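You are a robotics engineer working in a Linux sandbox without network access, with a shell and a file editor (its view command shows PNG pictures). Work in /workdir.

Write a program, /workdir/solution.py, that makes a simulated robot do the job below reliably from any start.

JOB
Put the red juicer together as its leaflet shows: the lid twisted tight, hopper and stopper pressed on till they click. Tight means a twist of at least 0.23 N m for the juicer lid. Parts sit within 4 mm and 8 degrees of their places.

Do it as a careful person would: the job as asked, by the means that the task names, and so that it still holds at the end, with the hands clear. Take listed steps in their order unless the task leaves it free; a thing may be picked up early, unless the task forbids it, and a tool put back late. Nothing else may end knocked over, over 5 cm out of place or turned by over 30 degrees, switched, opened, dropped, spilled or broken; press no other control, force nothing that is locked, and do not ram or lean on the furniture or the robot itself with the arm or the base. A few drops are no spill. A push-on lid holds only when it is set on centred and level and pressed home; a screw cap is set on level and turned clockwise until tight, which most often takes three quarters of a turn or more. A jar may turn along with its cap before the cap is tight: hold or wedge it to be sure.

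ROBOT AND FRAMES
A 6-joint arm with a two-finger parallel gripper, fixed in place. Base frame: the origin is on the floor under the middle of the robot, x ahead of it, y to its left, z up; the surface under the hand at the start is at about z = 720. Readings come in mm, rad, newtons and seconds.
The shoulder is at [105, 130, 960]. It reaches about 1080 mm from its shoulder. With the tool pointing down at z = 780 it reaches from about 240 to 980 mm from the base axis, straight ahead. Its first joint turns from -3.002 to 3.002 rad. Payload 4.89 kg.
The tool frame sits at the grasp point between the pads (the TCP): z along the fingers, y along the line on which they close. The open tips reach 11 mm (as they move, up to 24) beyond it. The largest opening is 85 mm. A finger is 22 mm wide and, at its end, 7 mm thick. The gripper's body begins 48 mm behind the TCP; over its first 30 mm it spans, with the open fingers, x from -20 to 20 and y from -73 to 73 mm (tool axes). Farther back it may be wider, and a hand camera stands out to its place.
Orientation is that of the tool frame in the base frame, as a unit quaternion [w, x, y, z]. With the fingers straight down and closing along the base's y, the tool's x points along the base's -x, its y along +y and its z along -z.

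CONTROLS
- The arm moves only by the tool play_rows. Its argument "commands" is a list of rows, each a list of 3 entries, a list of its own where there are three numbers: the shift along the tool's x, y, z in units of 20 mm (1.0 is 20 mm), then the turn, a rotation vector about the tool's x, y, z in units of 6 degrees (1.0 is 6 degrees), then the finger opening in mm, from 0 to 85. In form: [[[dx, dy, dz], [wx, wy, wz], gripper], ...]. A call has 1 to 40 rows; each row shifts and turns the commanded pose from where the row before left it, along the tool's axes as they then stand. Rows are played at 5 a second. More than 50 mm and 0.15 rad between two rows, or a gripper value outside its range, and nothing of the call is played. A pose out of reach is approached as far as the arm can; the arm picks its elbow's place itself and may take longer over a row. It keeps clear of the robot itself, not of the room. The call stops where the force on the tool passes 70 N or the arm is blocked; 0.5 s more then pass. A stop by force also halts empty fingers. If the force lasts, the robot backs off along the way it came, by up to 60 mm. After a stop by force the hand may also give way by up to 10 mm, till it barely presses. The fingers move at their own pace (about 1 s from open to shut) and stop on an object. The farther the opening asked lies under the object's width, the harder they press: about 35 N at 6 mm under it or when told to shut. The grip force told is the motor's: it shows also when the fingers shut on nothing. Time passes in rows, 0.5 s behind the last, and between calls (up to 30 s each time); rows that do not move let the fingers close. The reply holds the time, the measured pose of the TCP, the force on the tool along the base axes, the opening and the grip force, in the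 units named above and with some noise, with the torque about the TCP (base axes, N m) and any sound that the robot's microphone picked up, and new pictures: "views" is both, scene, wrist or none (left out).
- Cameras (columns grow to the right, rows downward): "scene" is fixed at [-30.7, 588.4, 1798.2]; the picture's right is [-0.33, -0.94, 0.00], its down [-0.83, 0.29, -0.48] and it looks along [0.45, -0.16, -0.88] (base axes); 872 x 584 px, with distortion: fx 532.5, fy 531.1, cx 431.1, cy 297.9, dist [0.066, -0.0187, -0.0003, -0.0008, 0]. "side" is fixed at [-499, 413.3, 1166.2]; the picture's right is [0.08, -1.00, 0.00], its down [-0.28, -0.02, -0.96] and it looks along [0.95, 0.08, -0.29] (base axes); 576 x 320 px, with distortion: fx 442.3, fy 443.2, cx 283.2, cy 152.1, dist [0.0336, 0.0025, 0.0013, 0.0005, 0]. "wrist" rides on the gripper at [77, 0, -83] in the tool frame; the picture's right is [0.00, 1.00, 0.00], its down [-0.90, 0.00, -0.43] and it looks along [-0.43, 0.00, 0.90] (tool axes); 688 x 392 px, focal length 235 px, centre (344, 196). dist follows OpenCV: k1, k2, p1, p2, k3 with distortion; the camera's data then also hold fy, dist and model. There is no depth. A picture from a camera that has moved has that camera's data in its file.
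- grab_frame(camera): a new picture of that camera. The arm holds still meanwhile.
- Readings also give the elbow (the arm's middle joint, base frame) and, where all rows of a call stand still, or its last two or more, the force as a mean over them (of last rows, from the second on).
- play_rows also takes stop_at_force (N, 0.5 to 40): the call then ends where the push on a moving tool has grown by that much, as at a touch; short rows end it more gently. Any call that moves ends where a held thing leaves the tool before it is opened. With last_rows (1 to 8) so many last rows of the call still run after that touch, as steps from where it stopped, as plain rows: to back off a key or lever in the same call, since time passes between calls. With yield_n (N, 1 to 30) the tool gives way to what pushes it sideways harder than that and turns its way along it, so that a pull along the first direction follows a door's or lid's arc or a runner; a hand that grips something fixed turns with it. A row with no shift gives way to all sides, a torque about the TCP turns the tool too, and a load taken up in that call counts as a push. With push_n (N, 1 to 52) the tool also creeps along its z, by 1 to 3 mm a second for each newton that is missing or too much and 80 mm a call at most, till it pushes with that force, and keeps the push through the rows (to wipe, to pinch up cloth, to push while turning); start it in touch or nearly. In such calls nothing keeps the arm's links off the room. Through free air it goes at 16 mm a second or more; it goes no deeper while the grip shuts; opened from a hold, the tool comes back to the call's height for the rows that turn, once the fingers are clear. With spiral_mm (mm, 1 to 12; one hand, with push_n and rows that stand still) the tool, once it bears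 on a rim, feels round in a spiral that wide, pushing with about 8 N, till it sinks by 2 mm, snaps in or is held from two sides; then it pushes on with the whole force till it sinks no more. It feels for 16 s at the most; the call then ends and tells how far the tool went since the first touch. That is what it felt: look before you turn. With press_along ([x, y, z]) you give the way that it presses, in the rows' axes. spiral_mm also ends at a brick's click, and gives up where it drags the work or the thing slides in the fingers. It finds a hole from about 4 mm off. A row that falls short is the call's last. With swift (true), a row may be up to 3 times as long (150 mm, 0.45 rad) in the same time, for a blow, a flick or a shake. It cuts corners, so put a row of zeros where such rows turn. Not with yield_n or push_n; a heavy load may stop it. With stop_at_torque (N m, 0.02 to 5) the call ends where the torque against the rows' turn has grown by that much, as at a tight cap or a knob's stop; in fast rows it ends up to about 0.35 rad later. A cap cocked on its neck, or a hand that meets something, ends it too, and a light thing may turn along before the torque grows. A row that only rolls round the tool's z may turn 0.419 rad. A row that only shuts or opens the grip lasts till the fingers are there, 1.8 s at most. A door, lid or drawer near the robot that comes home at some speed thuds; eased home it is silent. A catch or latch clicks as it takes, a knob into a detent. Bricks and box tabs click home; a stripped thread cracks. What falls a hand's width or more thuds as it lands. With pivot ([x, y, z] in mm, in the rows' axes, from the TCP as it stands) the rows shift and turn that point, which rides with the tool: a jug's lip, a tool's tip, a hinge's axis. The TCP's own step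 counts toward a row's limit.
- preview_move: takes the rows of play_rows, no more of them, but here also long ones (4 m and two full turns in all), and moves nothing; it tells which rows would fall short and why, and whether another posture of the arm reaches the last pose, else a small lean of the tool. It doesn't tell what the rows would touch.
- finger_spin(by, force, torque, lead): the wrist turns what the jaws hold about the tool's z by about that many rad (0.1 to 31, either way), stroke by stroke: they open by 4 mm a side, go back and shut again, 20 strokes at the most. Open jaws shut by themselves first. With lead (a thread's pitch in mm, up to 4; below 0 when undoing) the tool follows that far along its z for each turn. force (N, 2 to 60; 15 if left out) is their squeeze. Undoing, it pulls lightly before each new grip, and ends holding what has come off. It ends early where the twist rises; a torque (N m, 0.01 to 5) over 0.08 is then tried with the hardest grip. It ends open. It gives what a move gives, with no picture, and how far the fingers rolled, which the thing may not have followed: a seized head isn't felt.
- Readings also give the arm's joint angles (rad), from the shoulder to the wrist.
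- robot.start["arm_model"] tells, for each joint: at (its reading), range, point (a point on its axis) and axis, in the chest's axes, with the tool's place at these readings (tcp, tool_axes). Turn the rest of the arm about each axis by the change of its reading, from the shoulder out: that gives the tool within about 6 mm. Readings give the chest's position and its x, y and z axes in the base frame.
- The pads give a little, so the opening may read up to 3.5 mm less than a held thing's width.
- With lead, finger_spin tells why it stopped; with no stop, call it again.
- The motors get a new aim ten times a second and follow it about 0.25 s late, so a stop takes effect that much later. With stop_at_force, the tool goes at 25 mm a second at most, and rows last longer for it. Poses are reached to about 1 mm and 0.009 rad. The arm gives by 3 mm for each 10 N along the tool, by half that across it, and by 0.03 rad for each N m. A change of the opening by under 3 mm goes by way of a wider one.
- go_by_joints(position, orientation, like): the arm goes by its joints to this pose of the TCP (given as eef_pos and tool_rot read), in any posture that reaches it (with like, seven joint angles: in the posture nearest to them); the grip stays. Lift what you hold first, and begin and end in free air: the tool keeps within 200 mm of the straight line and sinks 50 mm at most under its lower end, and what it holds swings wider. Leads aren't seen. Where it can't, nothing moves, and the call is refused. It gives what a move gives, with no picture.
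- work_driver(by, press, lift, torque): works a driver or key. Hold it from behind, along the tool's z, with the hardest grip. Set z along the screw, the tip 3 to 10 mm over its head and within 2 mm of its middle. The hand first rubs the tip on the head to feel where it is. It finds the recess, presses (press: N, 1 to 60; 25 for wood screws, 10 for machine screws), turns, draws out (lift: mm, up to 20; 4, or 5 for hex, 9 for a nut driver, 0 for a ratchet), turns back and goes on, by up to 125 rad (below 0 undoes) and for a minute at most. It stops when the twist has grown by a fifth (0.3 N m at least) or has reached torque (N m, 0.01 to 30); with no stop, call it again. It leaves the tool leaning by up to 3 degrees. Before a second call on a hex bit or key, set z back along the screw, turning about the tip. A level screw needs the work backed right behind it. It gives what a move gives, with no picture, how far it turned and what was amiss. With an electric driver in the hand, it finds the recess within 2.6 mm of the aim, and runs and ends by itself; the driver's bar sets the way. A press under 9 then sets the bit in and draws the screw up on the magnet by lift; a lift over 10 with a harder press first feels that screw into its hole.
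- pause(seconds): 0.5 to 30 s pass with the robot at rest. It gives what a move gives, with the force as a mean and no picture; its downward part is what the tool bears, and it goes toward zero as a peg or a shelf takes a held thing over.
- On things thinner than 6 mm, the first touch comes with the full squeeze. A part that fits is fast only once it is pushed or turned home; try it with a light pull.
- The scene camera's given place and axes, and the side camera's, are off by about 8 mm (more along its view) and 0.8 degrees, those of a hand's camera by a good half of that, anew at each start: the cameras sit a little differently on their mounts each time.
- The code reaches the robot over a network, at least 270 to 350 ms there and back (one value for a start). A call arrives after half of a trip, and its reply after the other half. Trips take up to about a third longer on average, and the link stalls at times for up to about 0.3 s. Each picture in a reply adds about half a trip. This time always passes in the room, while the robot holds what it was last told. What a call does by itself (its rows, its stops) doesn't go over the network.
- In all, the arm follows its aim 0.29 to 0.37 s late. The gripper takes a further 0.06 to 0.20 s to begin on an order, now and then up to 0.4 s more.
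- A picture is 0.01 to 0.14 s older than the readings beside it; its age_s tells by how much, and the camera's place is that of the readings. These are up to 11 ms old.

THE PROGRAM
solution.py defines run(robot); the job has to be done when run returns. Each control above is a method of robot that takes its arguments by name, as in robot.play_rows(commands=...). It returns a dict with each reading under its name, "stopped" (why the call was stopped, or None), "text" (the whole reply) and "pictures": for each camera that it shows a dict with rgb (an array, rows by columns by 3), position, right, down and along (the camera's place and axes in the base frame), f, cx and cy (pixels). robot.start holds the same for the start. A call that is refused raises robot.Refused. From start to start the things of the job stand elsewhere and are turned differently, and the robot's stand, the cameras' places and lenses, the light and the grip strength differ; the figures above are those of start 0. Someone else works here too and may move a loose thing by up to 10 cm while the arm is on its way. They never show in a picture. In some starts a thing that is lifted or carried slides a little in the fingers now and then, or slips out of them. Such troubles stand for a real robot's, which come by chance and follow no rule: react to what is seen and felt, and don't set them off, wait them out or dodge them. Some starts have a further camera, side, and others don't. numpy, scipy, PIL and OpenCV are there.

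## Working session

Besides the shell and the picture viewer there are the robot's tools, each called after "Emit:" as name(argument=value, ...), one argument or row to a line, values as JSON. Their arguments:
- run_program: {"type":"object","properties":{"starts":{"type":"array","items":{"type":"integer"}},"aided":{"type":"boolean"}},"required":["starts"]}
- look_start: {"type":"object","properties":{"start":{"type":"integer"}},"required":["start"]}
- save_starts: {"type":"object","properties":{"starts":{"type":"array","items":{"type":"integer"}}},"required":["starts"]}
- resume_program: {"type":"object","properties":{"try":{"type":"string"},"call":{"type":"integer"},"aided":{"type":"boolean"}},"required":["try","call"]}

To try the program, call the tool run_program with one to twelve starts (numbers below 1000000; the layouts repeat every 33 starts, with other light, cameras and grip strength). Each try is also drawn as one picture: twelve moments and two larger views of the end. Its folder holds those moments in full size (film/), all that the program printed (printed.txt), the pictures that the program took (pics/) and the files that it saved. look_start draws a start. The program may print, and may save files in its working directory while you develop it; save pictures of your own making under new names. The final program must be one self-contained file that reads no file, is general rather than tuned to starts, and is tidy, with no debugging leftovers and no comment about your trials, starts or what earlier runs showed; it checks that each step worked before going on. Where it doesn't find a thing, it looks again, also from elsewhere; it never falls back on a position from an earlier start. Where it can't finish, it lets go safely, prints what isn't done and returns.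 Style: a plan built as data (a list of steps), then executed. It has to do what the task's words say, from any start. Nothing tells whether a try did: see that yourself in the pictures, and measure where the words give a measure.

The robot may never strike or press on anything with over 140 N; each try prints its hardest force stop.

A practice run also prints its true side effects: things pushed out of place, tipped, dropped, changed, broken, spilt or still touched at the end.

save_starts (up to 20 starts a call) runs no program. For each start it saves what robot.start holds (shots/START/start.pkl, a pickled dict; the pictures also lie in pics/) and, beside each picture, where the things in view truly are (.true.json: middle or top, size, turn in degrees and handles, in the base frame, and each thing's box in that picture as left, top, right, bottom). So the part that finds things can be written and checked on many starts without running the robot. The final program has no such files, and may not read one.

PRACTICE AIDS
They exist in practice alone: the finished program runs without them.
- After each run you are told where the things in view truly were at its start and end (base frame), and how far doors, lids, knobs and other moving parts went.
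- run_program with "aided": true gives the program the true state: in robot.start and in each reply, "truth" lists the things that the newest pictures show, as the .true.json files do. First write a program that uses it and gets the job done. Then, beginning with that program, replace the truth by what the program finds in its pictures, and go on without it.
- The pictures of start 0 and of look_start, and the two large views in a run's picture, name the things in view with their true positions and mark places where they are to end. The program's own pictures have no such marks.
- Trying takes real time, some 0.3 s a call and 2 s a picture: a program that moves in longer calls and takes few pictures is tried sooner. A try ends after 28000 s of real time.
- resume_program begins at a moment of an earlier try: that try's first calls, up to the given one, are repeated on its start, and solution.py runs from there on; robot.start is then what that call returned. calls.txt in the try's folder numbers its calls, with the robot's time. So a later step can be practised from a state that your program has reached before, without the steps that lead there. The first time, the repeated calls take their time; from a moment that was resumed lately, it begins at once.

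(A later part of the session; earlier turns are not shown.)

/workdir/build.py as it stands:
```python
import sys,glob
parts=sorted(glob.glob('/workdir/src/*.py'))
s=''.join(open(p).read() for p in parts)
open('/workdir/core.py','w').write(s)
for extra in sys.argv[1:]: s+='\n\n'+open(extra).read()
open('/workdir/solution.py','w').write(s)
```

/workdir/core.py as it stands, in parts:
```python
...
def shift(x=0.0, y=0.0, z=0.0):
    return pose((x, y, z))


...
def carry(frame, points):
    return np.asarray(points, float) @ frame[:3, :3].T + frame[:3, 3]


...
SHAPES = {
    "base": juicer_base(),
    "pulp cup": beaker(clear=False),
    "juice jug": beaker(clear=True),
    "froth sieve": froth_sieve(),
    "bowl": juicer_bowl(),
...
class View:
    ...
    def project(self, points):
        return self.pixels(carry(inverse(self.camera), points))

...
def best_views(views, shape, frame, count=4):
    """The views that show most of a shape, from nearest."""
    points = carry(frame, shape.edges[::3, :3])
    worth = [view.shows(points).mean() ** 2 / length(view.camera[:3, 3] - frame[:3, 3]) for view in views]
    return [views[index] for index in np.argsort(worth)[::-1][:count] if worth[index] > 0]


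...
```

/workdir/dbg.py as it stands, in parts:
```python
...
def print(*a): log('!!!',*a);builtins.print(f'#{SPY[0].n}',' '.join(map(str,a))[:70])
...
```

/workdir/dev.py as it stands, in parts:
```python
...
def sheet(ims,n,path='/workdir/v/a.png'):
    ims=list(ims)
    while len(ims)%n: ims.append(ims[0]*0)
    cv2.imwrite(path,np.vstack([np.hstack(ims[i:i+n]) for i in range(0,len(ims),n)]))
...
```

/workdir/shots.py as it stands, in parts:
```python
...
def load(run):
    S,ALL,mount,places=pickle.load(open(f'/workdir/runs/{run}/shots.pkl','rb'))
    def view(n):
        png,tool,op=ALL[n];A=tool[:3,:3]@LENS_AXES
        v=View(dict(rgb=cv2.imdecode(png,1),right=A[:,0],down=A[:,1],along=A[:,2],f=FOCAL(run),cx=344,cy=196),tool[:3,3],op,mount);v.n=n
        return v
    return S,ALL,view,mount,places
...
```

```bash
cd /workdir; cat shots.py dev.py t24.py t22.py dbg.py ed.py; cat runs/019_start100/log.txt | tail -60
```

```text
"""shots.py run 'name[:tag],...' size cols [from to]"""
from dev import *
import sys
def load(run):
    S,ALL,mount,places=pickle.load(open(f'/workdir/runs/{run}/shots.pkl','rb'))
    def view(n):
        png,tool,op=ALL[n];A=tool[:3,:3]@LENS_AXES
        v=View(dict(rgb=cv2.imdecode(png,1),right=A[:,0],down=A[:,1],along=A[:,2],f=FOCAL(run),cx=344,cy=196),tool[:3,3],op,mount);v.n=n
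        return v
    return S,ALL,view,mount,places
def FOCAL(run):
    import glob,json
    return json.load(open(sorted(glob.glob(f'/workdir/runs/{run}/pics/*wrist.json'))[0]))['f']
if __name__=='__main__':
    S,ALL,view,mount,places=load(sys.argv[1]);ims=[]
    lo,hi=map(int,sys.argv[5:7]) if len(sys.argv)>5 else (0,9999)
    for tag,n,name,F,others in S:
        if lo<=n<=hi and any(k=='all' or k==name or k==f'{name}:{tag}' for k in sys.argv[2].split(',')):
            ims.append(overlay(view(n),SHAPES[name],F,[(SHAPES[k],p) for k,p in others],size=int(sys.argv[3]),label=f'{name} {tag}{n}'))
    sheet(ims,int(sys.argv[4]))
from core import *
import pickle
def overlay(view,shape,frame,others=(),size=400,half=None,label=''):
    e=view.edges(shape,frame,others)
    c=view.project(carry(frame,shape.middle)[None])[0]
    d=length(view.camera[:3,3]-carry(frame,shape.middle))
    half=half or max(22,1.25*shape.reach/d*235); k=size/2/half
    M=np.array([[k,0,size/2-k*c[0]],[0,k,size/2-k*c[1]]])
    im=cv2.warpAffine(view.rgb[...,::-1],M,(size,size),flags=cv2.INTER_CUBIC); im=(255*(im/255)**.75).astype(np.uint8)
    if len(e)>4:
        w=view.match(e,frame,.9)[3]
        for p,x in zip(view.project(carry(frame,e[:,:3])),w):
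            q=M@[*p,1]; cv2.circle(im,(int(q[0]*8),int(q[1]*8)),9,(0,255,0) if x>.35 else (255,0,255),-1,cv2.LINE_AA,3)
    cv2.putText(im,label,(2,14),0,.5,(0,0,0),3);cv2.putText(im,label,(2,14),0,.5,(0,255,255),1)
    return im
def sheet(ims,n,path='/workdir/v/a.png'):
    ims=list(ims)
    while len(ims)%n: ims.append(ims[0]*0)
    cv2.imwrite(path,np.vstack([np.hstack(ims[i:i+n]) for i in range(0,len(ims),n)]))
def desc(T): return f"{T[0,3]:.1f},{T[1,3]:.1f},{T[2,3]:.1f} y{heading(T[:3,0]):.1f} t{angle(T[:3,2],UP):.1f}"
"""regression of search_round on logged cases"""
import shots,sys,re,glob,time
from dev import *
cases=[]
for path in sorted(glob.glob('runs/01[2-9]_*/log.txt')):
    run=path.split('/')[1];pics=[];L=open(path).read().split('\n');seen=set()
    for l in L:
        m=re.match(r'  #(\d+) play\d+P',l)
        if m: pics.append(int(m[1]))
        m=re.match(r'search_round (.*) \[(.*)\] (\d+) (True|False) (.*)',l)
        if m:
            p=np.array(m[2].split(),float);t=float(m[5].split(' t')[1]) if m[4]=='True' else -1
            special=run=='016_start67' and m[1]=='stopper' and abs(p[0]-601)<4 and len(seen)<8
            if (t>25 and (m[1],round(t/20)) not in seen) or special:
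                seen.add((m[1],round(t/20)) if not special else len(seen));cases.append((run,m[1],p,int(m[3]),pics[-2:],m[5]))
k=int(sys.argv[1]);last=None
for run,name,p,d,ns,old in cases[k::2]:
    if run!=last: S,ALL,view,mount,places=shots.load(run);last=run
    prev=[x for x in S if x[1]<=ns[-1]] or S[:1];x=prev[-1];others=[(SHAPES[k],q) for k,q in x[4]+[(x[2],x[3])] if k!=name]
    vs=[view(n) for n in ns];t=time.time()
    f,s=search(SHAPES[name],Sweep(vs,shift(*p[:2],724),(.85*d,.85*d)),others)
    print(run,name,d,ns,'|',old,'|',f is not None and desc(f),round(s,2),f'{time.time()-t:.0f}s',flush=True)
import shots,sys
from dev import *
S,ALL,view,mount,places=shots.load('019_start100')
sh=SHAPES['pusher'];F=shift(437,283,720);vs=[view(n) for n in sorted(ALL) if n>0]
vs=best_views(vs,sh,F,10);ims=[]
for v in vs:
    ims.append(overlay(v,sh,F,size=300,label=f'{v.n} {agreement(sh,F,[v]):.2f} c{colour_share(sh,F,sh.paint,[v]):.2f} g{v.grain:.1f}',half=50))
sheet(ims,5)
import pickle,time,os,traceback,builtins
LOG=open('log.txt','w');SHOTS=[];VIEWS={};SPY=[None]
def log(*a): builtins.print(*a,file=LOG,flush=True)
def print(*a): log('!!!',*a);builtins.print(f'#{SPY[0].n}',' '.join(map(str,a))[:70])
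def desc(T): return 'None' if T is None else f"{T[0,3]:.1f},{T[1,3]:.1f},{T[2,3]:.1f} y{heading(T[:3,0]):.0f} t{angle(T[:3,2],UP):.1f}"
def rel(A,B):
    D=inverse(A)@B;return f"{np.round(D[:3,3],1).tolist()} r{np.round(Rotation.from_matrix(D[:3,:3]).as_rotvec(degrees=True),1).tolist()}".replace(' ','')
class Spy:
    def __init__(s,robot): s.r=robot;s.Refused=robot.Refused;s.start=robot.start;s.n=0
    def __getattr__(s,k):
        def f(**a):
            r=getattr(s.r,k)(**a);s.n+=1
            extra=[l.split('; the comm')[0].replace('the force on the tool changed by as much as was asked','FORCE') for l in r['text'].split('\n') if l.split(':')[0] not in ('t','eef_pos','tool_rot','wrist_force','torque','gripper_width','grasp_force','joint angles','elbow','chest position','chest axes',"joints allow a turn about the tool's z of",'mean force') and 'pics/' not in l and l.strip()]
            o=' '.join(f'{x[:4]}{y}' for x,y in a.items() if x not in('commands','views','press_along'))
            log(f"  #{s.n} {k[:4]}{len(a.get('commands',[]))}{'P' if r['pictures'] else ''} {o} "+f"{r.get('eef_pos')}F{r.get('wrist_force')}{'T'+str(r['torque']) if length(np.array(r['torque']))>.12 else ''}".replace(' ','')+f" w{r.get('gripper_width')}",*extra)
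            if 'leant' in r['text'] or 'blocked' in r['text'].split('stopped')[-1]: builtins.print(f'#{s.n} LEANT/BLOCKED')
            if length(np.array(r['wrist_force']))>22: builtins.print(f'#{s.n} FORCE',r['wrist_force'])
            return r
        return f
def shot(tag,views,name,frame,room):
    for v in views:
        if id(v) not in VIEWS: VIEWS[id(v)]=(v,)
        SHOTS.append((f'{tag}#{v.n}',v.n,name,frame.copy(),[(k,p.copy()) for k,p in room.places.items() if k!=name]))
def wrap(cls,name,after=None,before=None):
    old=getattr(cls,name)
    def f(self,*a,**k):
        if before: before(self,*a,**k)
        r=old(self,*a,**k)
        if after: after(self,r,*a,**k)
        return r
    setattr(cls,name,f)
ALL={}
def _v(s,r,*a,**k):
    s.n=SPY[0].n;ALL[s.n]=(cv2.imencode('.png',s.rgb)[1],s.tool,s.opening)
wrap(View,'__init__',_v)
def shot(tag,views,name,frame,room):
    for v in views: SHOTS.append((tag,v.n,name,frame.copy(),[(k,p.copy()) for k,p in room.places.items() if k!=name]))
def _m(s,r,name,views,start=6,twins=1): name in s.room.places and log('measure',name,desc(s.room.places[name]),round(r,2));shot('m',views[-2 if len(views)==2 else -1:],name,s.room.places[name],s.room)
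wrap(Eyes,'measure',_m)
wrap(Eyes,'calibrate',lambda s,r,f,v:log('calibrate',r,desc(f),desc(s.room.places.get('base')),rel(pose(LENS,LENS_AXES),s.arm.mount)))
wrap(Eyes,'survey',lambda s,r,names,*a:log('survey',a,'; '.join(f'{n} {desc(s.room.places.get(n))}' for n in names)))
wrap(Eyes,'search_round',lambda s,r,name,p,d,v=None,hint=None,least=0:log('search_round',name,np.round(p),d,r,desc(s.room.places.get(name))))
wrap(Eyes,'search_aloft',lambda s,r,name,p:log('search_aloft',name,np.round(p),r,desc(s.room.places.get(name))))
def _r(s,r): log('inhand',rel(inverse(s.on_part),s.held),'at',desc(s.arm.tool@s.held),round(agreement(SHAPES[s.name],s.arm.tool@s.held,[s.arm.view],s.eyes.known()),2));shot('hand',[s.arm.view],s.name,s.arm.tool@s.held,s.room)
wrap(Hand,'remeasure',_r)
def _p(s,name,grip,on_part,views): s.on_part=on_part;log('pick',name,f'w{grip.width} pitch{angle(on_part[:3,2],-UP):.0f} roll{s.arm.kinematics.roll(s.room.places[name]@on_part):.0f}')
wrap(Hand,'pick',None,_p)
wrap(Hand,'expect',None,lambda s,name,v:shot('exp',[v],name,s.room.places[name],s.room))
wrap(Hand,'lower',lambda s,r,seat:log('lowered',rel(seat.frame,s.arm.tool@s.held)),lambda s,seat:log('lower',desc(seat.frame),'drop',seat.drop))
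wrap(Fitter,'carry_out',None,lambda s,st:log('=====',st.part))
wrap(Fitter,'set_aside',None,lambda s,n,v:print('aside',n))
wrap(Fitter,'aim_at_spout',lambda s,r:log('spout',desc(s.room.places['bowl']),heading(s.room.places['bowl'][:3,0])))
def _s(s,r,st):
    S=SHAPES[st.part];e=inverse(s.seat(st).frame)@s.room.places[st.part];o=carry(e,S.middle)-S.middle
    if length(o)<40: log('SITS',st.part,r,np.round(o,1),'tilt',round(float(angle(e[:3,2],UP)),1),'yaw',round(heading(e[:3,0]),1),'click',s.arm.clicked)
wrap(Fitter,'sits',_s)
FIT=[None]
wrap(Fitter,'__init__',lambda s,r,robot:FIT.__setitem__(0,s))
_run=run
def run(robot):
    SPY[0]=Spy(robot)
    try: _run(SPY[0])
    except BaseException: log(traceback.format_exc());builtins.print('CRASH',traceback.format_exc()[-300:])
    pickle.dump((SHOTS,ALL,FIT[0].arm.mount,FIT[0].room.places),open('shots.pkl','wb'))
def sub(path,a,b):
    path='/workdir/src/'+path if path[1]=='_' else path
    s=open(path).read();assert s.count(a)==1,(path,a[:60],s.count(a));open(path,'w').write(s.replace(a,b))
def between(path,a,b,new):
    path='/workdir/src/'+path if path[1]=='_' else path
    s=open(path).read();assert s.count(a)==1,(path,a,s.count(a));i=s.index(a);j=s.index(b,i+1) if b else len(s);open(path,'w').write(s[:i]+new+s[j:])
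  #38 play23P  [100.0,779.6,957.0]F[-0.2,-1.2,0.3] w85.6
  #39 play6P  [230.4,664.1,957.6]F[0.8,-0.5,0.4] w85.6
  #40 play6P  [363.1,539.0,957.5]F[0.0,0.1,0.1] w85.6
  #41 play6P  [487.5,414.8,956.7]F[0.0,0.2,0.4] w85.6
  #42 play6P  [613.3,287.3,957.4]F[0.2,0.4,0.8] w85.6
  #43 play6P  [736.9,160.3,958.4]F[-0.3,0.2,0.2] w85.6
  #44 play4P  [811.8,252.3,957.9]F[1.2,-0.2,-0.1] w85.6
  #45 play6P  [712.6,384.7,957.4]F[0.1,0.4,0.0] w85.6
  #46 play6P  [587.0,512.4,957.8]F[-0.4,0.9,-0.2] w85.6
  #47 play6P  [464.4,635.4,956.7]F[-0.3,0.4,0.7] w85.6
  #48 play6P  [331.2,735.6,956.1]F[0.4,0.2,0.3] w85.6
  #49 play26P  [202.7,835.9,956.5]F[0.1,-0.3,0.9] w85.6
  #50 play5P  [297.6,936.2,956.5]F[-0.2,0.1,0.3] w85.6
  #51 play6P  [414.3,815.0,957.4]F[0.2,-0.2,0.2] w85.6
  #52 play6P  [532.2,697.3,957.0]F[0.7,0.2,0.2] w85.6
  #53 play6P  [650.1,580.7,957.3]F[0.4,0.0,-0.1] w85.6
  #54 play6P  [767.6,463.1,956.5]F[-1.1,-0.7,0.5] w85.6
  #55 play6P  [888.6,346.5,957.0]F[-0.5,0.0,-0.1] w85.6
  #56 play13P  [447.0,288.1,866.1]F[-0.3,0.0,-0.1] w85.6
  #57 play14P  [430.6,293.6,866.2]F[-0.4,-0.6,-0.1] w85.6
search_round pusher [437. 284. 764.] 200 False None
  #58 play6P  [389.2,370.4,1041.8]F[0.0,0.3,0.2] w85.6
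  #59 play22P  [404.5,354.3,1040.8]F[-1.1,0.2,-0.6] w85.6
search_round pusher [397. 362. 743.] 200 False None
  #60 play2P  [404.5,354.3,1040.8]F[0.3,0.2,1.7] w85.6
  #61 play22P  [389.7,370.9,1041.2]F[0.0,0.1,-0.3] w85.6
search_round pusher [397. 362. 743.] 200 False None
survey (250, 6, 3) pusher None
!!! the pusher is nowhere to be seen
  #62 play1 stop12 [390.3,370.6,1085.8]F[0.1,0.7,0.3] w85.6
  #63 play7P  [526.4,191.7,1128.3]F[-0.6,-0.9,0.0] w85.6
Traceback (most recent call last):
  File "solution.py", line 1789, in run
    try: _run(SPY[0])
         ~~~~^^^^^^^^
  File "solution.py", line 1712, in run
    fitter.persist(fitter.prepare, tries=2)
    ~~~~~~~~~~~~~~^^^^^^^^^^^^^^^^^^^^^^^^^
  File "solution.py", line 1689, in persist
    return action()
  File "solution.py", line 1496, in prepare
    self.eyes.find_base()
    ~~~~~~~~~~~~~~~~~~~^^
  File "solution.py", line 1154, in find_base
    frame, score = search(shape, sweep, rests=[np.eye(4)], start=12)
                   ~~~~~~^^^^^^^^^^^^^^^^^^^^^^^^^^^^^^^^^^^^^^^^^^^
  File "solution.py", line 635, in search
    for guess in islice(guesses, count if abs(rest[2, 2]) > 0.99 else 2 * count):
                 ~~~~~~^^^^^^^^^^^^^^^^^^^^^^^^^^^^^^^^^^^^^^^^^^^^^^^^^^^^^^^^^
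  File "solution.py", line 634, in <genexpr>
    guesses = (guess for guess in sweep.guesses(shape, rest) if possible(shape, guess, others))
                                  ~~~~~~~~~~~~~^^^^^^^^^^^^^
  File "solution.py", line 588, in guesses
    colours = {level: sum(has_colour(picture, shape.paint[0]) * weight for picture, weight in self.layer(level)[1])
                                                                                              ~~~~~~~~~~^^^^^^^
  File "solution.py", line 554, in layer
    pixels = view.project(cells)
             ^^^^^^^^^^^^
AttributeError: 'NoneType' object has no attribute 'project'
```

```bash
cd /workdir; cat src/d_arm.py; sed -n 1,333p src/a_shapes.py
```

```text
# ---------------------------------------------------------------- the arm

class Kinematics:
    """The six-joint arm in the posture of its start, elbow up."""

    GIRTH = 50.0

    def __init__(self, start):
        model = start["arm_model"]
        points = np.array(model["point"]) + start["chest position"]
        side = np.array(model["axis"][1])
        self.foot = points[0]
        self.offset = (points[5] - self.foot) @ side
        flat = points - np.outer(points @ side, side)
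        self.upper, self.fore = length(flat[3] - flat[1]), length(flat[4] - flat[3])
        to_tool = np.array(model["tcp"]) - model["point"][5]
        self.wrist, self.hand = abs(to_tool @ model["axis"][5]), abs(to_tool @ model["axis"][6])
        self.roll_limit = np.degrees(model["range"][6][1])

    def joints(self, positions, pointing):
        """The arm's sideways axis, the axis of its fifth joint, and the places of the wrist's joints."""
        centre = positions - self.hand * pointing
        x, y = (centre - self.foot)[..., 0], (centre - self.foot)[..., 1]
        first = np.arctan2(y, x) - np.arcsin(np.clip(self.offset / np.hypot(x, y), -1, 1))
        side = np.stack([-np.sin(first), np.cos(first), 0 * first], -1)
        fifth = unit(np.cross(side, pointing))
        return side, fifth, centre, centre + self.wrist * fifth

    def roll(self, tools):
        """The last joint's angle in degrees; at 0 the camera is on the robot's side."""
        fifth = self.joints(tools[..., :3, 3], tools[..., :3, 2])[1]
        return np.degrees(np.arctan2(-np.sum(fifth * tools[..., :3, 1], -1), np.sum(fifth * tools[..., :3, 0], -1)))

    def tool(self, position, pointing, roll):
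        fifth = self.joints(position, pointing)[1]
        return pose(position, np.c_[fifth, np.cross(pointing, fifth), pointing]) @ turn("z", roll)

    def forearm(self, side, joint):
        """The arm's forward direction, its stretch from shoulder to wrist, and the forearm's slope."""
        ahead = np.cross(side, UP)
        out, up = np.sum((joint - self.foot) * ahead, -1), joint[..., 2] - self.foot[2]
        span = np.hypot(out, up)
        bend = np.arccos(np.clip((span ** 2 + self.fore ** 2 - self.upper ** 2) / (2 * span * self.fore), -1, 1))
        return ahead, out, span, np.arctan2(up, out) - bend

    def margin(self, tools):
        """How far poses are from the arm's limits, roughly in mm; negative beyond them."""
        pointing = tools[..., :3, 2]
        side, fifth, _, joint = self.joints(tools[..., :3, 3], pointing)
        ahead, out, span, slope = self.forearm(side, joint)
        wrist = np.degrees(np.arctan2(-fifth[..., 2], -np.sum(fifth * ahead, -1)) - slope)
        return np.min([self.upper + self.fore - 9 - span, out - 215,
                       3 * (self.roll_limit - 4 - np.abs(self.roll(tools))),
                       3 * (angle(pointing, side) - 28), 3 * (angle(pointing, -side) - 28),
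                       3 * (wrist + 50), 3 * (150 - wrist)], axis=0)

    def balls(self, tools):
        """Centres of balls of radius `GIRTH` that hold the wrist and the forearm."""
        pointing = tools[..., :3, 2]
        side, fifth, centre, joint = self.joints(tools[..., :3, 3], pointing)
        ahead, _, _, slope = self.forearm(side, joint)
        back = -np.cos(slope)[..., None] * ahead - np.sin(slope)[..., None] * UP
        links = [(centre, pointing, (-22, 15, 50)), (joint, fifth, (-60, -20, 22)), (joint, -side, (40, 80, 120, 158)),
                 (joint - 128 * side, back, (45, 90, 135, 180, 225))]
        return np.stack([start + distance * way for start, way, distances in links for distance in distances], -2)

    def swept(self, degrees):
        """A turn about the arm's first joint."""
        return shift(*self.foot) @ turn("z", degrees) @ shift(*-self.foot)

    def between(self, start, end, step=40.0, degrees=8.0):
        """Poses from one to another: in a straight line if the arm can, or else round its first joint."""
        rolls, least = self.roll(np.array([start, end])), min(self.margin(start), self.margin(end), 0) - 5
        for arc in (0.0, heading(end[:3, 3] - self.foot) - heading(start[:3, 3] - self.foot)):
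            last = self.swept(-arc) @ end
            turned = angle(start[:3, 2], last[:3, 2]) + abs(rolls[1] - rolls[0]) + abs(arc)
            count = int(max(length(end[:3, 3] - start[:3, 3]) / step, turned / degrees)) + 1
            tilt = cv2.Rodrigues(swing(start[:3, 2], last[:3, 2]))[0].ravel()
            poses = [self.swept(t * arc) @ self.tool(start[:3, 3] + t * (last - start)[:3, 3],
                                                     spin(t * tilt) @ start[:3, 2], np.interp(t, (0, 1), rolls))
                     for t in np.arange(1, count + 1) / count]
            if self.margin(np.array(poses)).min() > least:
                break
        return poses


class Arm:
    """Moves the tool through poses and keeps the newest readings."""

    def __init__(self, robot):
        self.robot, self.kinematics = robot, Kinematics(robot.start)
        self.mount = pose(LENS, LENS_AXES)
        self.opening, self.clicked = 85.0, False
        self.note(robot.start)
        self.aim = self.tool.copy()

    def note(self, reply):
        self.reply = reply
        self.clicked |= "snap" in reply["text"] or "click" in reply["text"]
        w, x, y, z = reply["tool_rot"]
        self.tool = pose(reply["eef_pos"], Rotation.from_quat([x, y, z, w]).as_matrix())
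        self.width, self.stopped = reply["gripper_width"], reply["stopped"]
        picture = reply["pictures"].get("wrist")
        self.view = picture and View(picture, reply["eef_pos"], self.width, self.mount)
        if picture:
            self.tool = self.view.tool

    def order(self, control, **arguments):
        try:
            self.note(getattr(self.robot, control)(**arguments))
        except self.robot.Refused as refusal:
            raise Trouble(f"a move was refused ({refusal})") from refusal

    def rows(self, poses):
        rows, last = [], self.aim
        for target in poses:
            step = inverse(last) @ target
            rotation = Rotation.from_matrix(step[:3, :3]).as_rotvec(degrees=True)
            count = int(max(length(step[:3, 3]) / 48, length(rotation) / 8.4)) + 1
            for index in range(count):
                way = step[:3, 3] @ spin(np.radians(rotation) * index / count)
                rows.append([(way / count / 20).tolist(), (rotation / count / 6).tolist(), float(self.opening)])
            last = target
        return rows

    def follow(self, poses, look=False, **options):
        """Pass through the poses; gives False if the arm was stopped on the way."""
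        rows = self.rows([*poses, poses[-1]] if look else poses)
        for first in range(0, len(rows), 40):
            views = "wrist" if look and first + 40 >= len(rows) else "none"
            self.order("play_rows", commands=rows[first:first + 40], views=views, **options)
            if self.stopped:
                self.aim = self.tool.copy()
                return False
        self.aim = poses[-1].copy()
        if length(self.tool[:3, 3] - self.aim[:3, 3]) > 4 or options.get("push_n"):
            self.aim = self.tool.copy()
        return True

    def look(self):
        self.follow([self.aim], look=True)
        return self.view

    def toward(self, target):
        """The aim that takes the measured pose to the target."""
        return target @ inverse(self.tool) @ self.aim

    def settle(self, target, point, within=0.5):
        """Go to a pose nearby, and correct till a point of the tool frame lies where it should, seen from above."""
        for attempt in range(5):
            error = carry(self.tool, point) - carry(target, point)
            if length(error[:2]) < within * (1 + 0.15 * attempt) and abs(error[2]) < 2:
                break
            aim = self.toward(target)
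            if not self.follow([aim, aim], stop_at_force=6):
                break

    def set_fingers(self, opening, rows=2):
        self.opening = float(np.clip(opening, 0, 85))
        self.follow([self.aim] * rows)

    def push(self, way, force, poses=None, **options):
        """Bear on something along a direction of the base frame, standing still or passing through poses."""
        self.follow(poses or [self.aim] * 8, push_n=force, press_along=(way @ self.aim[:3, :3]).tolist(), **options)

    def twist(self, torque):
        """Screw on what stands between the fingers; gives the angle turned and whether the torque was reached."""
        self.order("finger_spin", by=8, force=30, torque=torque, lead=3)
        self.aim, self.opening = self.tool.copy(), self.width
        return self.reply.get("fingers rolled", 0), "torque" in (self.stopped or "")
"""Put the slow juicer together in the order of its leaflet.

Each part is known by its shape. The program finds it by fitting the edges of that shape to
pictures of the hand camera, chooses a grip that suits both where the part lies and where it
goes, measures it again in the fingers, sets it down by touch and looks whether it sits.

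Lengths are in mm. A pose is a 4 x 4 matrix in the base frame. A part's own frame has its
origin in the middle of its foot and z upward.
"""
from dataclasses import dataclass, replace
from itertools import islice

import cv2
import numpy as np
from scipy.ndimage import maximum_filter
from scipy.spatial.transform import Rotation

UP = np.array([0.0, 0.0, 1.0])
BOARD = 8.0  # thickness of the board on which the juicer stands


class Trouble(Exception):
    """A step did not go as it should."""


# ---------------------------------------------------------------- poses

def pose(position=(0, 0, 0), axes=None):
    result = np.eye(4)
    result[:3, 3] = position
    if axes is not None:
        result[:3, :3] = axes
    return result


def shift(x=0.0, y=0.0, z=0.0):
    return pose((x, y, z))


def turn(axis, degrees):
    return pose(axes=Rotation.from_euler(axis, degrees, degrees=True).as_matrix())


def about(frame, degrees):
    """A pose turned about the vertical through its origin."""
    return pose(frame[:3, 3], turn("z", degrees)[:3, :3] @ frame[:3, :3])


def spin(vector):
    return cv2.Rodrigues(np.asarray(vector, float))[0]


def inverse(frame):
    return pose(-frame[:3, 3] @ frame[:3, :3], frame[:3, :3].T)


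def carry(frame, points):
    return np.asarray(points, float) @ frame[:3, :3].T + frame[:3, 3]


def length(vectors):
    return np.sqrt(np.sum(np.square(vectors), axis=-1))


def unit(vectors):
    return vectors / (length(vectors)[..., None] + 1e-12)


def angle(a, b):
    return np.degrees(np.arccos(np.clip(np.sum(unit(a) * unit(b), axis=-1), -1, 1)))


def heading(vector):
    return np.degrees(np.arctan2(vector[1], vector[0]))


def swing(start, end):
    """The shortest rotation that takes one direction to another."""
    return spin(unit(np.cross(start, end)) * np.radians(angle(start, end)))


# ---------------------------------------------------------------- shapes

class Solid:
    """A profile of (r, z) corners, swept round an axis or round a rectangle of half sizes `core`."""

    CELL = 0.5

    def __init__(self, profile, core=(0, 0), at=(0, 0), square=False, clear=False):
        self.core, self.at = np.array(core, float), np.array(at, float)
        self.square, self.clear = square, clear
        corners = np.array(profile, float)
        self.top_corner = corners.max(0)
        self.profile = corners.copy()
        corners[corners[:, 0] == 0, 0] = -min(core) - 20
        self.low = corners.min(0) - 6
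        r, z = np.meshgrid(*(np.arange(a, b + 6, self.CELL) for a, b in zip(self.low, corners.max(0))),
                           indexing="ij")
        outline = corners.astype(np.float32)
        self.table = -np.array([cv2.pointPolygonTest(outline, point, True)
                                for point in zip(r.ravel(), z.ravel())], np.float32).reshape(r.shape)

    def distance(self, points):
        x = np.abs(points[..., 0] - self.at[0]) - self.core[0]
        y = np.abs(points[..., 1] - self.at[1]) - self.core[1]
        r = np.maximum(x, y)
        if not self.square:
            r = np.hypot(np.maximum(x, 0), np.maximum(y, 0)) + np.minimum(r, 0)
        i, j = (r - self.low[0]) / self.CELL, (points[..., 2] - self.low[1]) / self.CELL
        row, column = np.clip(i, 0, self.table.shape[0] - 1), np.clip(j, 0, self.table.shape[1] - 1)
        return (self.table[(row + 0.5).astype(int), (column + 0.5).astype(int)]
                + np.hypot(i - row, j - column) * self.CELL)

    def skin(self, step=9.0):
        closed = np.vstack([self.profile, self.profile[:1]])
        rings = [ring(r, z, self.core, self.at, self.square, step)[:, :3]
                 for a, b in zip(closed, closed[1:]) if a[0] or b[0]
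                 for r, z in np.linspace(a, b, int(length(b - a) / step) + 1, endpoint=False)]
        return np.vstack(rings)


def line(start, end, step=3.0):
    """Edge samples as rows of position and direction."""
    start, end = np.array(start, float), np.array(end, float)
    count = max(2, int(length(end - start) / step))
    along = (np.arange(count)[:, None] + 0.5) / count
    return np.hstack([start + along * (end - start), np.tile(unit(end - start), (count, 1))])


def ring(r, z, core=(0, 0), at=(0, 0), square=False, step=3.0):
    """Edge samples of a level circle, or of a rectangle with round or square corners."""
    a, b = core
    pieces = []
    if not square:
        count = 4 * int(np.clip(np.pi * r / 2 / step, 2 if a else 6, 18))
        t = (np.arange(count) + 0.5) * 2 * np.pi / count
        c, s = np.cos(t), np.sin(t)
        pieces.append(np.c_[r * c + a * np.sign(c), r * s + b * np.sign(s), 0 * t + z, -s, c, 0 * t])
    if a:
        x, y = (a + r, b + r) if square else (a, b)
        for side in (-1, 1):
            pieces.append(line((-x, side * (b + r), z), (x, side * (b + r), z), step))
            pieces.append(line((side * (a + r), -y, z), (side * (a + r), y, z), step))
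    return np.vstack(pieces) + [at[0], at[1], 0, 0, 0, 0]


def rings(corners, **sweep):
    return np.vstack([ring(r, z, **sweep) for r, z in corners])


def post(r, low, high, inner=0.0):
    return [(inner, low), (r, low), (r, high), (inner, high)]


@dataclass
class Shape:
    solids: list
    edges: np.ndarray     # sharp edges
    flanks: tuple = ()    # round walls, whose outline depends on the view: (r, z, r, z[, x, y])
    paint: tuple = ()     # a colour and points that have it
    repeats: int = 0      # after which turn, in degrees, it looks the same again; 0 if it is round
    twin: str = ""        # an axis round which half a turn leaves it looking much the same

    def __post_init__(self):
        self.skin = np.vstack([solid.skin() for solid in self.solids])
        self.height = self.skin[:, 2].max()
        self.radius = length(self.skin[:, :2]).max()
        self.middle = np.array([0, 0, self.height / 2])
        self.reach = length(self.skin - self.middle).max()

    def rests(self):
        """The poses in which it lies still on level ground: upright, on its sides and upside down."""
        tipped, weight = [], self.skin.mean(axis=0)
        for yaw in {0: [0], 180: [0, 90], 360: [90]}[self.repeats]:
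            side = carry(turn("z", yaw), [*self.skin, weight])[:, ::2].astype(np.float32)
            hull = cv2.convexHull(side[:-1])[:, 0]
            for a, b in zip(hull, np.roll(hull, -1, axis=0)):
                lean, size = heading(b - a), length(b - a)
                if 15 < lean < 165 and size > 8 and -3 < (side[-1] - a) @ unit(b - a) < size + 3:
                    tipped.append(turn("y", lean) @ turn("z", yaw))
        return [shift(z=-carry(rest, self.skin)[:, 2].min()) @ rest for rest in [np.eye(4), *tipped, turn("y", 180)]]

    def distance(self, points):
        return np.min([solid.distance(points) for solid in self.solids], axis=0)

    def hides(self, points, eye, own=False):
        """Which points the shape hides from an eye, both in its frame. Clear walls hide only its own."""
        hidden = np.zeros(len(points), bool)
        opaque = [solid for solid in self.solids if own or not solid.clear]
        way = unit(eye - points)
        nearest = np.sum((self.middle - points) * way, axis=1)
        near = length(points + np.maximum(nearest, 0)[:, None] * way - self.middle) < self.reach
        if opaque and near.any():
            steps = np.maximum(nearest[near] - self.reach, 0)[:, None] + np.arange(1.5, 2 * self.reach, 1.7)
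            rays = points[near, None] + steps[..., None] * way[near, None]
            for solid in opaque:
                hidden[near] |= solid.distance(rays).min(axis=1) < -0.55
        return hidden

    def outline(self, eye):
        """All edges, with the outlines that the round walls have for this eye."""
        pieces = [self.edges]
        for r0, z0, r1, z1, *at in self.flanks:
            at = np.array([*(at or (0, 0)), 0.0])
            x, y, z = eye - at
            cosine = (r0 + (r1 - r0) * (z - z0) / (z1 - z0)) / (np.hypot(x, y) + 1e-6)
            if abs(cosine) < 0.9:
                for side in (-1, 1):
                    t = np.arctan2(y, x) + side * np.arccos(cosine)
                    out = np.array([np.cos(t), np.sin(t), 0])
                    if np.all(out * at >= 0):
                        pieces.append(line(at + r0 * out + z0 * UP, at + r1 * out + z1 * UP, 2.5))
        return np.vstack(pieces)


POCKET = 115.0       # from the juicer's axis to the middle of a pocket in its tray
SPOUT_HOLE = 96.5    # from the bowl's axis to the hole for the stopper
LABELS = np.vstack([line((side * 100, y, 9), (side * 140, y, 9)) for side in (-1, 1) for y in (-53, -50, -47)])


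def beaker(clear):
    sweep = dict(core=(32, 19))
    wall = Solid([(0, 0), (10, 0), (10, 88), (7.5, 88), (7.5, 3), (0, 3)], clear=clear, **sweep)
    corners = [(10, 3, 10, 85, x, y) for x in (-32, 32) for y in (-19, 19)]
    return Shape([wall], rings([(9.6, 87.6), (7.4, 87.8), (9.3, 0.5)], **sweep), corners,
                 ("clear" if clear else "dark", rings([(7.4, 50), (7.4, 70), (10.1, 45)], step=9, **sweep)), 180, "x")


def juicer_base():
    tray, pocket = dict(core=(128, 26), square=True), dict(core=(33, 20), square=True)
    solids = [Solid([(0, 8), (64, 8), (64, 135), (0, 135)]), Solid(post(64, 135, 146.5, 60.4)),
              Solid(post(5, 135, 175)), Solid(post(40, 0, 8), **tray)]
    collar = rings([(63.7, 146.3), (61.8, 146.5), (60.4, 135)])
    edges = [collar[np.abs(collar[:, 1]) > 21], rings([(64, 123), (64, 8)]),
             rings([(39.7, 7.7), (40, 0)], step=5, **tray)]
    for x in (-POCKET, POCKET):
        solids.append(Solid(post(14, 8, 13, 10.5), at=(x, 0), **pocket))
        edges.append(rings([(11.9, 13)], at=(x, 0), step=5, **pocket))
    return Shape(solids, np.vstack(edges), [(64, 10, 64, 144), (4.7, 138, 4.7, 172)],
                 ("red", rings([(64.1, 40), (64.1, 90)], step=12)), 360)


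def juicer_bowl():
    juice, pulp = dict(core=(22.3, 5), at=(85, 0), square=True), dict(core=(21, 11), at=(-81.5, 0), square=True)
    solids = [Solid([(7, 0), (59, 0), (59, 68), (56, 68), (56, 4), (7, 4)], clear=True),
              Solid(post(10, 0, 16, 7)), Solid(post(5, 0, 18), **juice), Solid(post(5, 0, 27), **pulp)]
    spouts = np.vstack([rings([(5, 18), (5, 0)], **juice), rings([(5, 27), (5, 0)], **pulp)])
    spouts = spouts[np.abs(spouts[:, 0]) > 61]
    edges = [rings([(58.8, 68), (56, 68), (59, 0), (10, 16)]), spouts, ring(5.5, 18, at=(SPOUT_HOLE, 0))]
    return Shape(solids, np.vstack(edges), [(59, 3, 59, 65)], ("dark", line((-105, 0, 27), (-70, 0, 27))), 360, "z")


def round_shape(profile, edges, flanks, colour, painted, twin=""):
    return Shape([Solid(profile)], rings(edges), flanks, (colour, rings(painted, step=9)), twin=twin)


def froth_sieve():
    sweep = dict(core=(27, 14), square=True)
    frame = Solid([(7.5, 0), (11, 0), (11, 14), (15, 14), (15, 22), (10, 22), (7.5, 19)], **sweep)
    return Shape([frame], rings([(15, 21.7), (7.6, 19), (7.6, 2.5), (15, 14)], **sweep), (),
                 ("orange", ring(12, 22, step=8, **sweep)), 180)


SHAPES = {
    "base": juicer_base(),
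    "pulp cup": beaker(clear=False),
    "juice jug": beaker(clear=True),
    "froth sieve": froth_sieve(),
    "bowl": juicer_bowl(),
    "hub seal": round_shape(post(18.7, 0, 10, 11.5), [(18.7, 9.6), (11.5, 9.6), (18.7, 0.4), (11.5, 0.4)], (),
                            "orange", [(15, 10), (15, 0), (18.8, 5)], twin="x"),
    "wiper frame": Shape([Solid(post(53.5, 43, 53, 48.3)), Solid(post(53.5, 0, 9, 48.3))],
                         rings([(53.5, 53), (48.3, 52), (48.3, 43), (53.5, 43), (48.3, 9), (53.5, 9),
                                (48.3, 0), (52.5, 0)]), (), ("grey", rings([(51, 53)], step=9)), twin="x"),
    "strainer": round_shape([(32, 0), (34.5, 0), (42, 56), (53.7, 56), (53.7, 75), (44.2, 75), (41.3, 72), (41, 56)],
                            [(53.6, 75), (44.2, 75), (41.3, 72), (53.7, 56), (34.5, 0), (32, 1)],
                            [(53.7, 57, 53.7, 74), (34.8, 2, 42, 54)], "dark", [(41.1, 64), (53.8, 65)]),
    "auger": round_shape([(0, 0), (28.5, 0), (28.5, 46.5), (13, 50), (13, 66.5), (11.5, 68), (0, 68)],
                         [(28.7, 46.7), (12, 67.5), (13, 50), (28.7, 1.5)], [(13, 51, 13, 66)],
                         "amber", [(6, 68), (21, 48.5)]),
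    "lid": round_shape([(61, 0), (64, 0), (64, 35), (23, 35), (23, 85), (19, 85), (19, 32), (61, 32)],
                       [(63.7, 34.4), (22.8, 85), (19.1, 85), (19, 34), (64, 0), (64, 5)],
                       [(23, 37, 23, 83), (64, 6, 64, 33)], "clear", [(42, 35)]),
    "hopper": round_shape([(23.5, 0), (27, 0), (27, 19), (51, 44), (47, 44), (22, 19), (19.2, 19), (19.2, 14),
                           (23.5, 14)], [(50.8, 44), (46.9, 44), (19.2, 18.7), (27, 0)],
                          [(27, 1, 27, 18), (28, 20, 50, 43)], "dark", [(35, 32), (27.1, 9)]),
    "pusher": round_shape([(0, 0), (18, 0), (18, 52), (22.5, 52), (22.5, 55), (13, 56), (13, 86), (11.3, 88), (0, 88)],
                          [(22.7, 53.6), (11.4, 87.8), (17.8, 0.7), (18, 52)], [(18, 3, 18, 50), (13, 58, 13, 85)],
                          "white", [(6, 88), (18.1, 25), (13.1, 72)]),
    "packing ring": round_shape(post(16, 0, 11, 6), [(15.8, 11), (6, 11), (16, 0)], (), "white", [(11, 11)]),
    "stopper": round_shape([(0, 0), (5.3, 0), (5.3, 9), (9.3, 9), (9.3, 22), (8.4, 23), (0, 23)],
                           [(8.9, 22.7), (9.1, 9.2), (5, 0.3)], [(9.3, 10, 9.3, 22), (5.3, 1, 5.3, 8)],
                           "red", [(4, 23), (9.4, 16), (5.4, 3)]),
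}


# ---------------------------------------------------------------- the hand

def tip_reach(opening):
    """How far the finger tips reach beyond the TCP at this opening."""
    return np.sqrt(57.0 ** 2 - (opening / 2 - 5) ** 2) - 32.5


def hand_pieces(opening):
    """The pads, the fingers' links and the hand, each as its 2 x 2 x 2 corners in the tool frame."""
    y, tip = opening / 2, tip_reach(opening)
    elbow = 62 + 0.15 * y
    links = [(11, (y, tip - 38), (y + 7, tip - 38), (y, tip), (y + 7, tip)),
             (8, (y + 7, tip - 42), (y + 14, tip - 42), (y + 7, tip - 12), (y + 11, tip - 12)),
             (13, (y + 4, tip - 52), (y + 30, tip - 56), (y + 2, tip - 38), (y + 28, tip - 44)),
             (19.5, (6, -78), (20, -82), (y + 1, tip - 41), (y + 13, tip - 42)),
             (13, (elbow - 14, -88), (elbow + 1, -88), (y + 18, tip - 50), (y + 32, tip - 50)),
             (9, (30, -95), (elbow, -95), (30, -70), (elbow, -72))]
    fingers = [[(x, side * b, c) for x in (-half, half) for b, c in corners]
               for half, *corners in links for side in (-1, 1)]
    boxes = [((-20, 20), (-19, 19), (-80, -50)), ((-32, 32), (-38, 38), (-92, -70)),
             ((-57, -35), (-16, 16), (-122, -68)), ((38, 103), (-16, 16), (-122, -72))]
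    body = [[(a, b, c) for a in xs for c in zs for b in ys] for xs, ys, zs in boxes]
    return np.array(fingers + body, float).reshape(-1, 2, 2, 2, 3)


def hand_skin(opening):
    """Points on the hand and on its camera, in the tool frame."""
    points = [rings([(40, z) for z in range(-190, -90, 16)], step=14)[:, :3]]
    for corners in hand_pieces(opening):
        front = corners[..., 2].max()
        step = 6 if front > 10 else 11 if front > -60 else 17
        shares = [np.linspace(0, 1, int(length(np.diff(corners, axis=axis)).max() / step) + 2) for axis in range(3)]
        grid = np.einsum("ai,bj,ck,ijkn->abcn", *(np.c_[1 - share, share] for share in shares), corners)
        outside = np.ones(grid.shape[:3], bool)
        outside[1:-1, 1:-1, 1:-1] = False
        points.append(grid[outside])
    return np.vstack(points)
```

```bash
cd /workdir; python3 build.py dbg.py; cat > t30.py <<'E'
import shots,sys
from dev import *
S,ALL,view,mount,places=shots.load('019_start100')
sh=SHAPES['pusher'];F=shift(437,283,720);vs=[view(n) for n in sorted(ALL) if n>0]
vs=best_views(vs,sh,F,8);ims=[]
for v in vs:
    c=v.project(carry(F,sh.middle)[None])[0];k=300/2/50
    M=np.array([[k,0,150-k*c[0]],[0,k,150-k*c[1]]])
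    im=cv2.warpAffine(v.rgb[...,::-1],M,(300,300),flags=cv2.INTER_CUBIC)
    im2=np.clip((im.astype(float)-215)*6.3,0,255).astype(np.uint8)
    ims+= [im,im2]
    print(v.n,np.percentile(im.reshape(-1,3),[25,50,75],axis=0).tolist(),v.grain)
sheet(ims,4)
E
python3 t30.py
```

```text
56 [[248.0, 254.0, 254.0], [254.0, 255.0, 255.0], [255.0, 255.0, 255.0]] 0.87434506
57 [[187.0, 223.0, 244.0], [254.0, 254.0, 254.0], [255.0, 255.0, 255.0]] 0.966903
34 [[211.0, 246.0, 253.0], [254.0, 254.0, 255.0], [255.0, 255.0, 255.0]] 1.0559881
35 [[167.0, 205.0, 227.0], [253.0, 254.0, 254.0], [255.0, 255.0, 255.0]] 0.8358518
10 [[237.0, 254.0, 254.0], [254.0, 255.0, 255.0], [255.0, 255.0, 255.0]] 0.93814194
26 [[240.0, 254.0, 254.0], [254.0, 255.0, 255.0], [255.0, 255.0, 255.0]] 0.94149065
41 [[238.0, 254.0, 254.0], [254.0, 255.0, 255.0], [255.0, 255.0, 255.0]] 0.9506444
42 [[218.0, 253.0, 254.0], [254.0, 254.0, 255.0], [255.0, 255.0, 255.0]] 1.0506804
```

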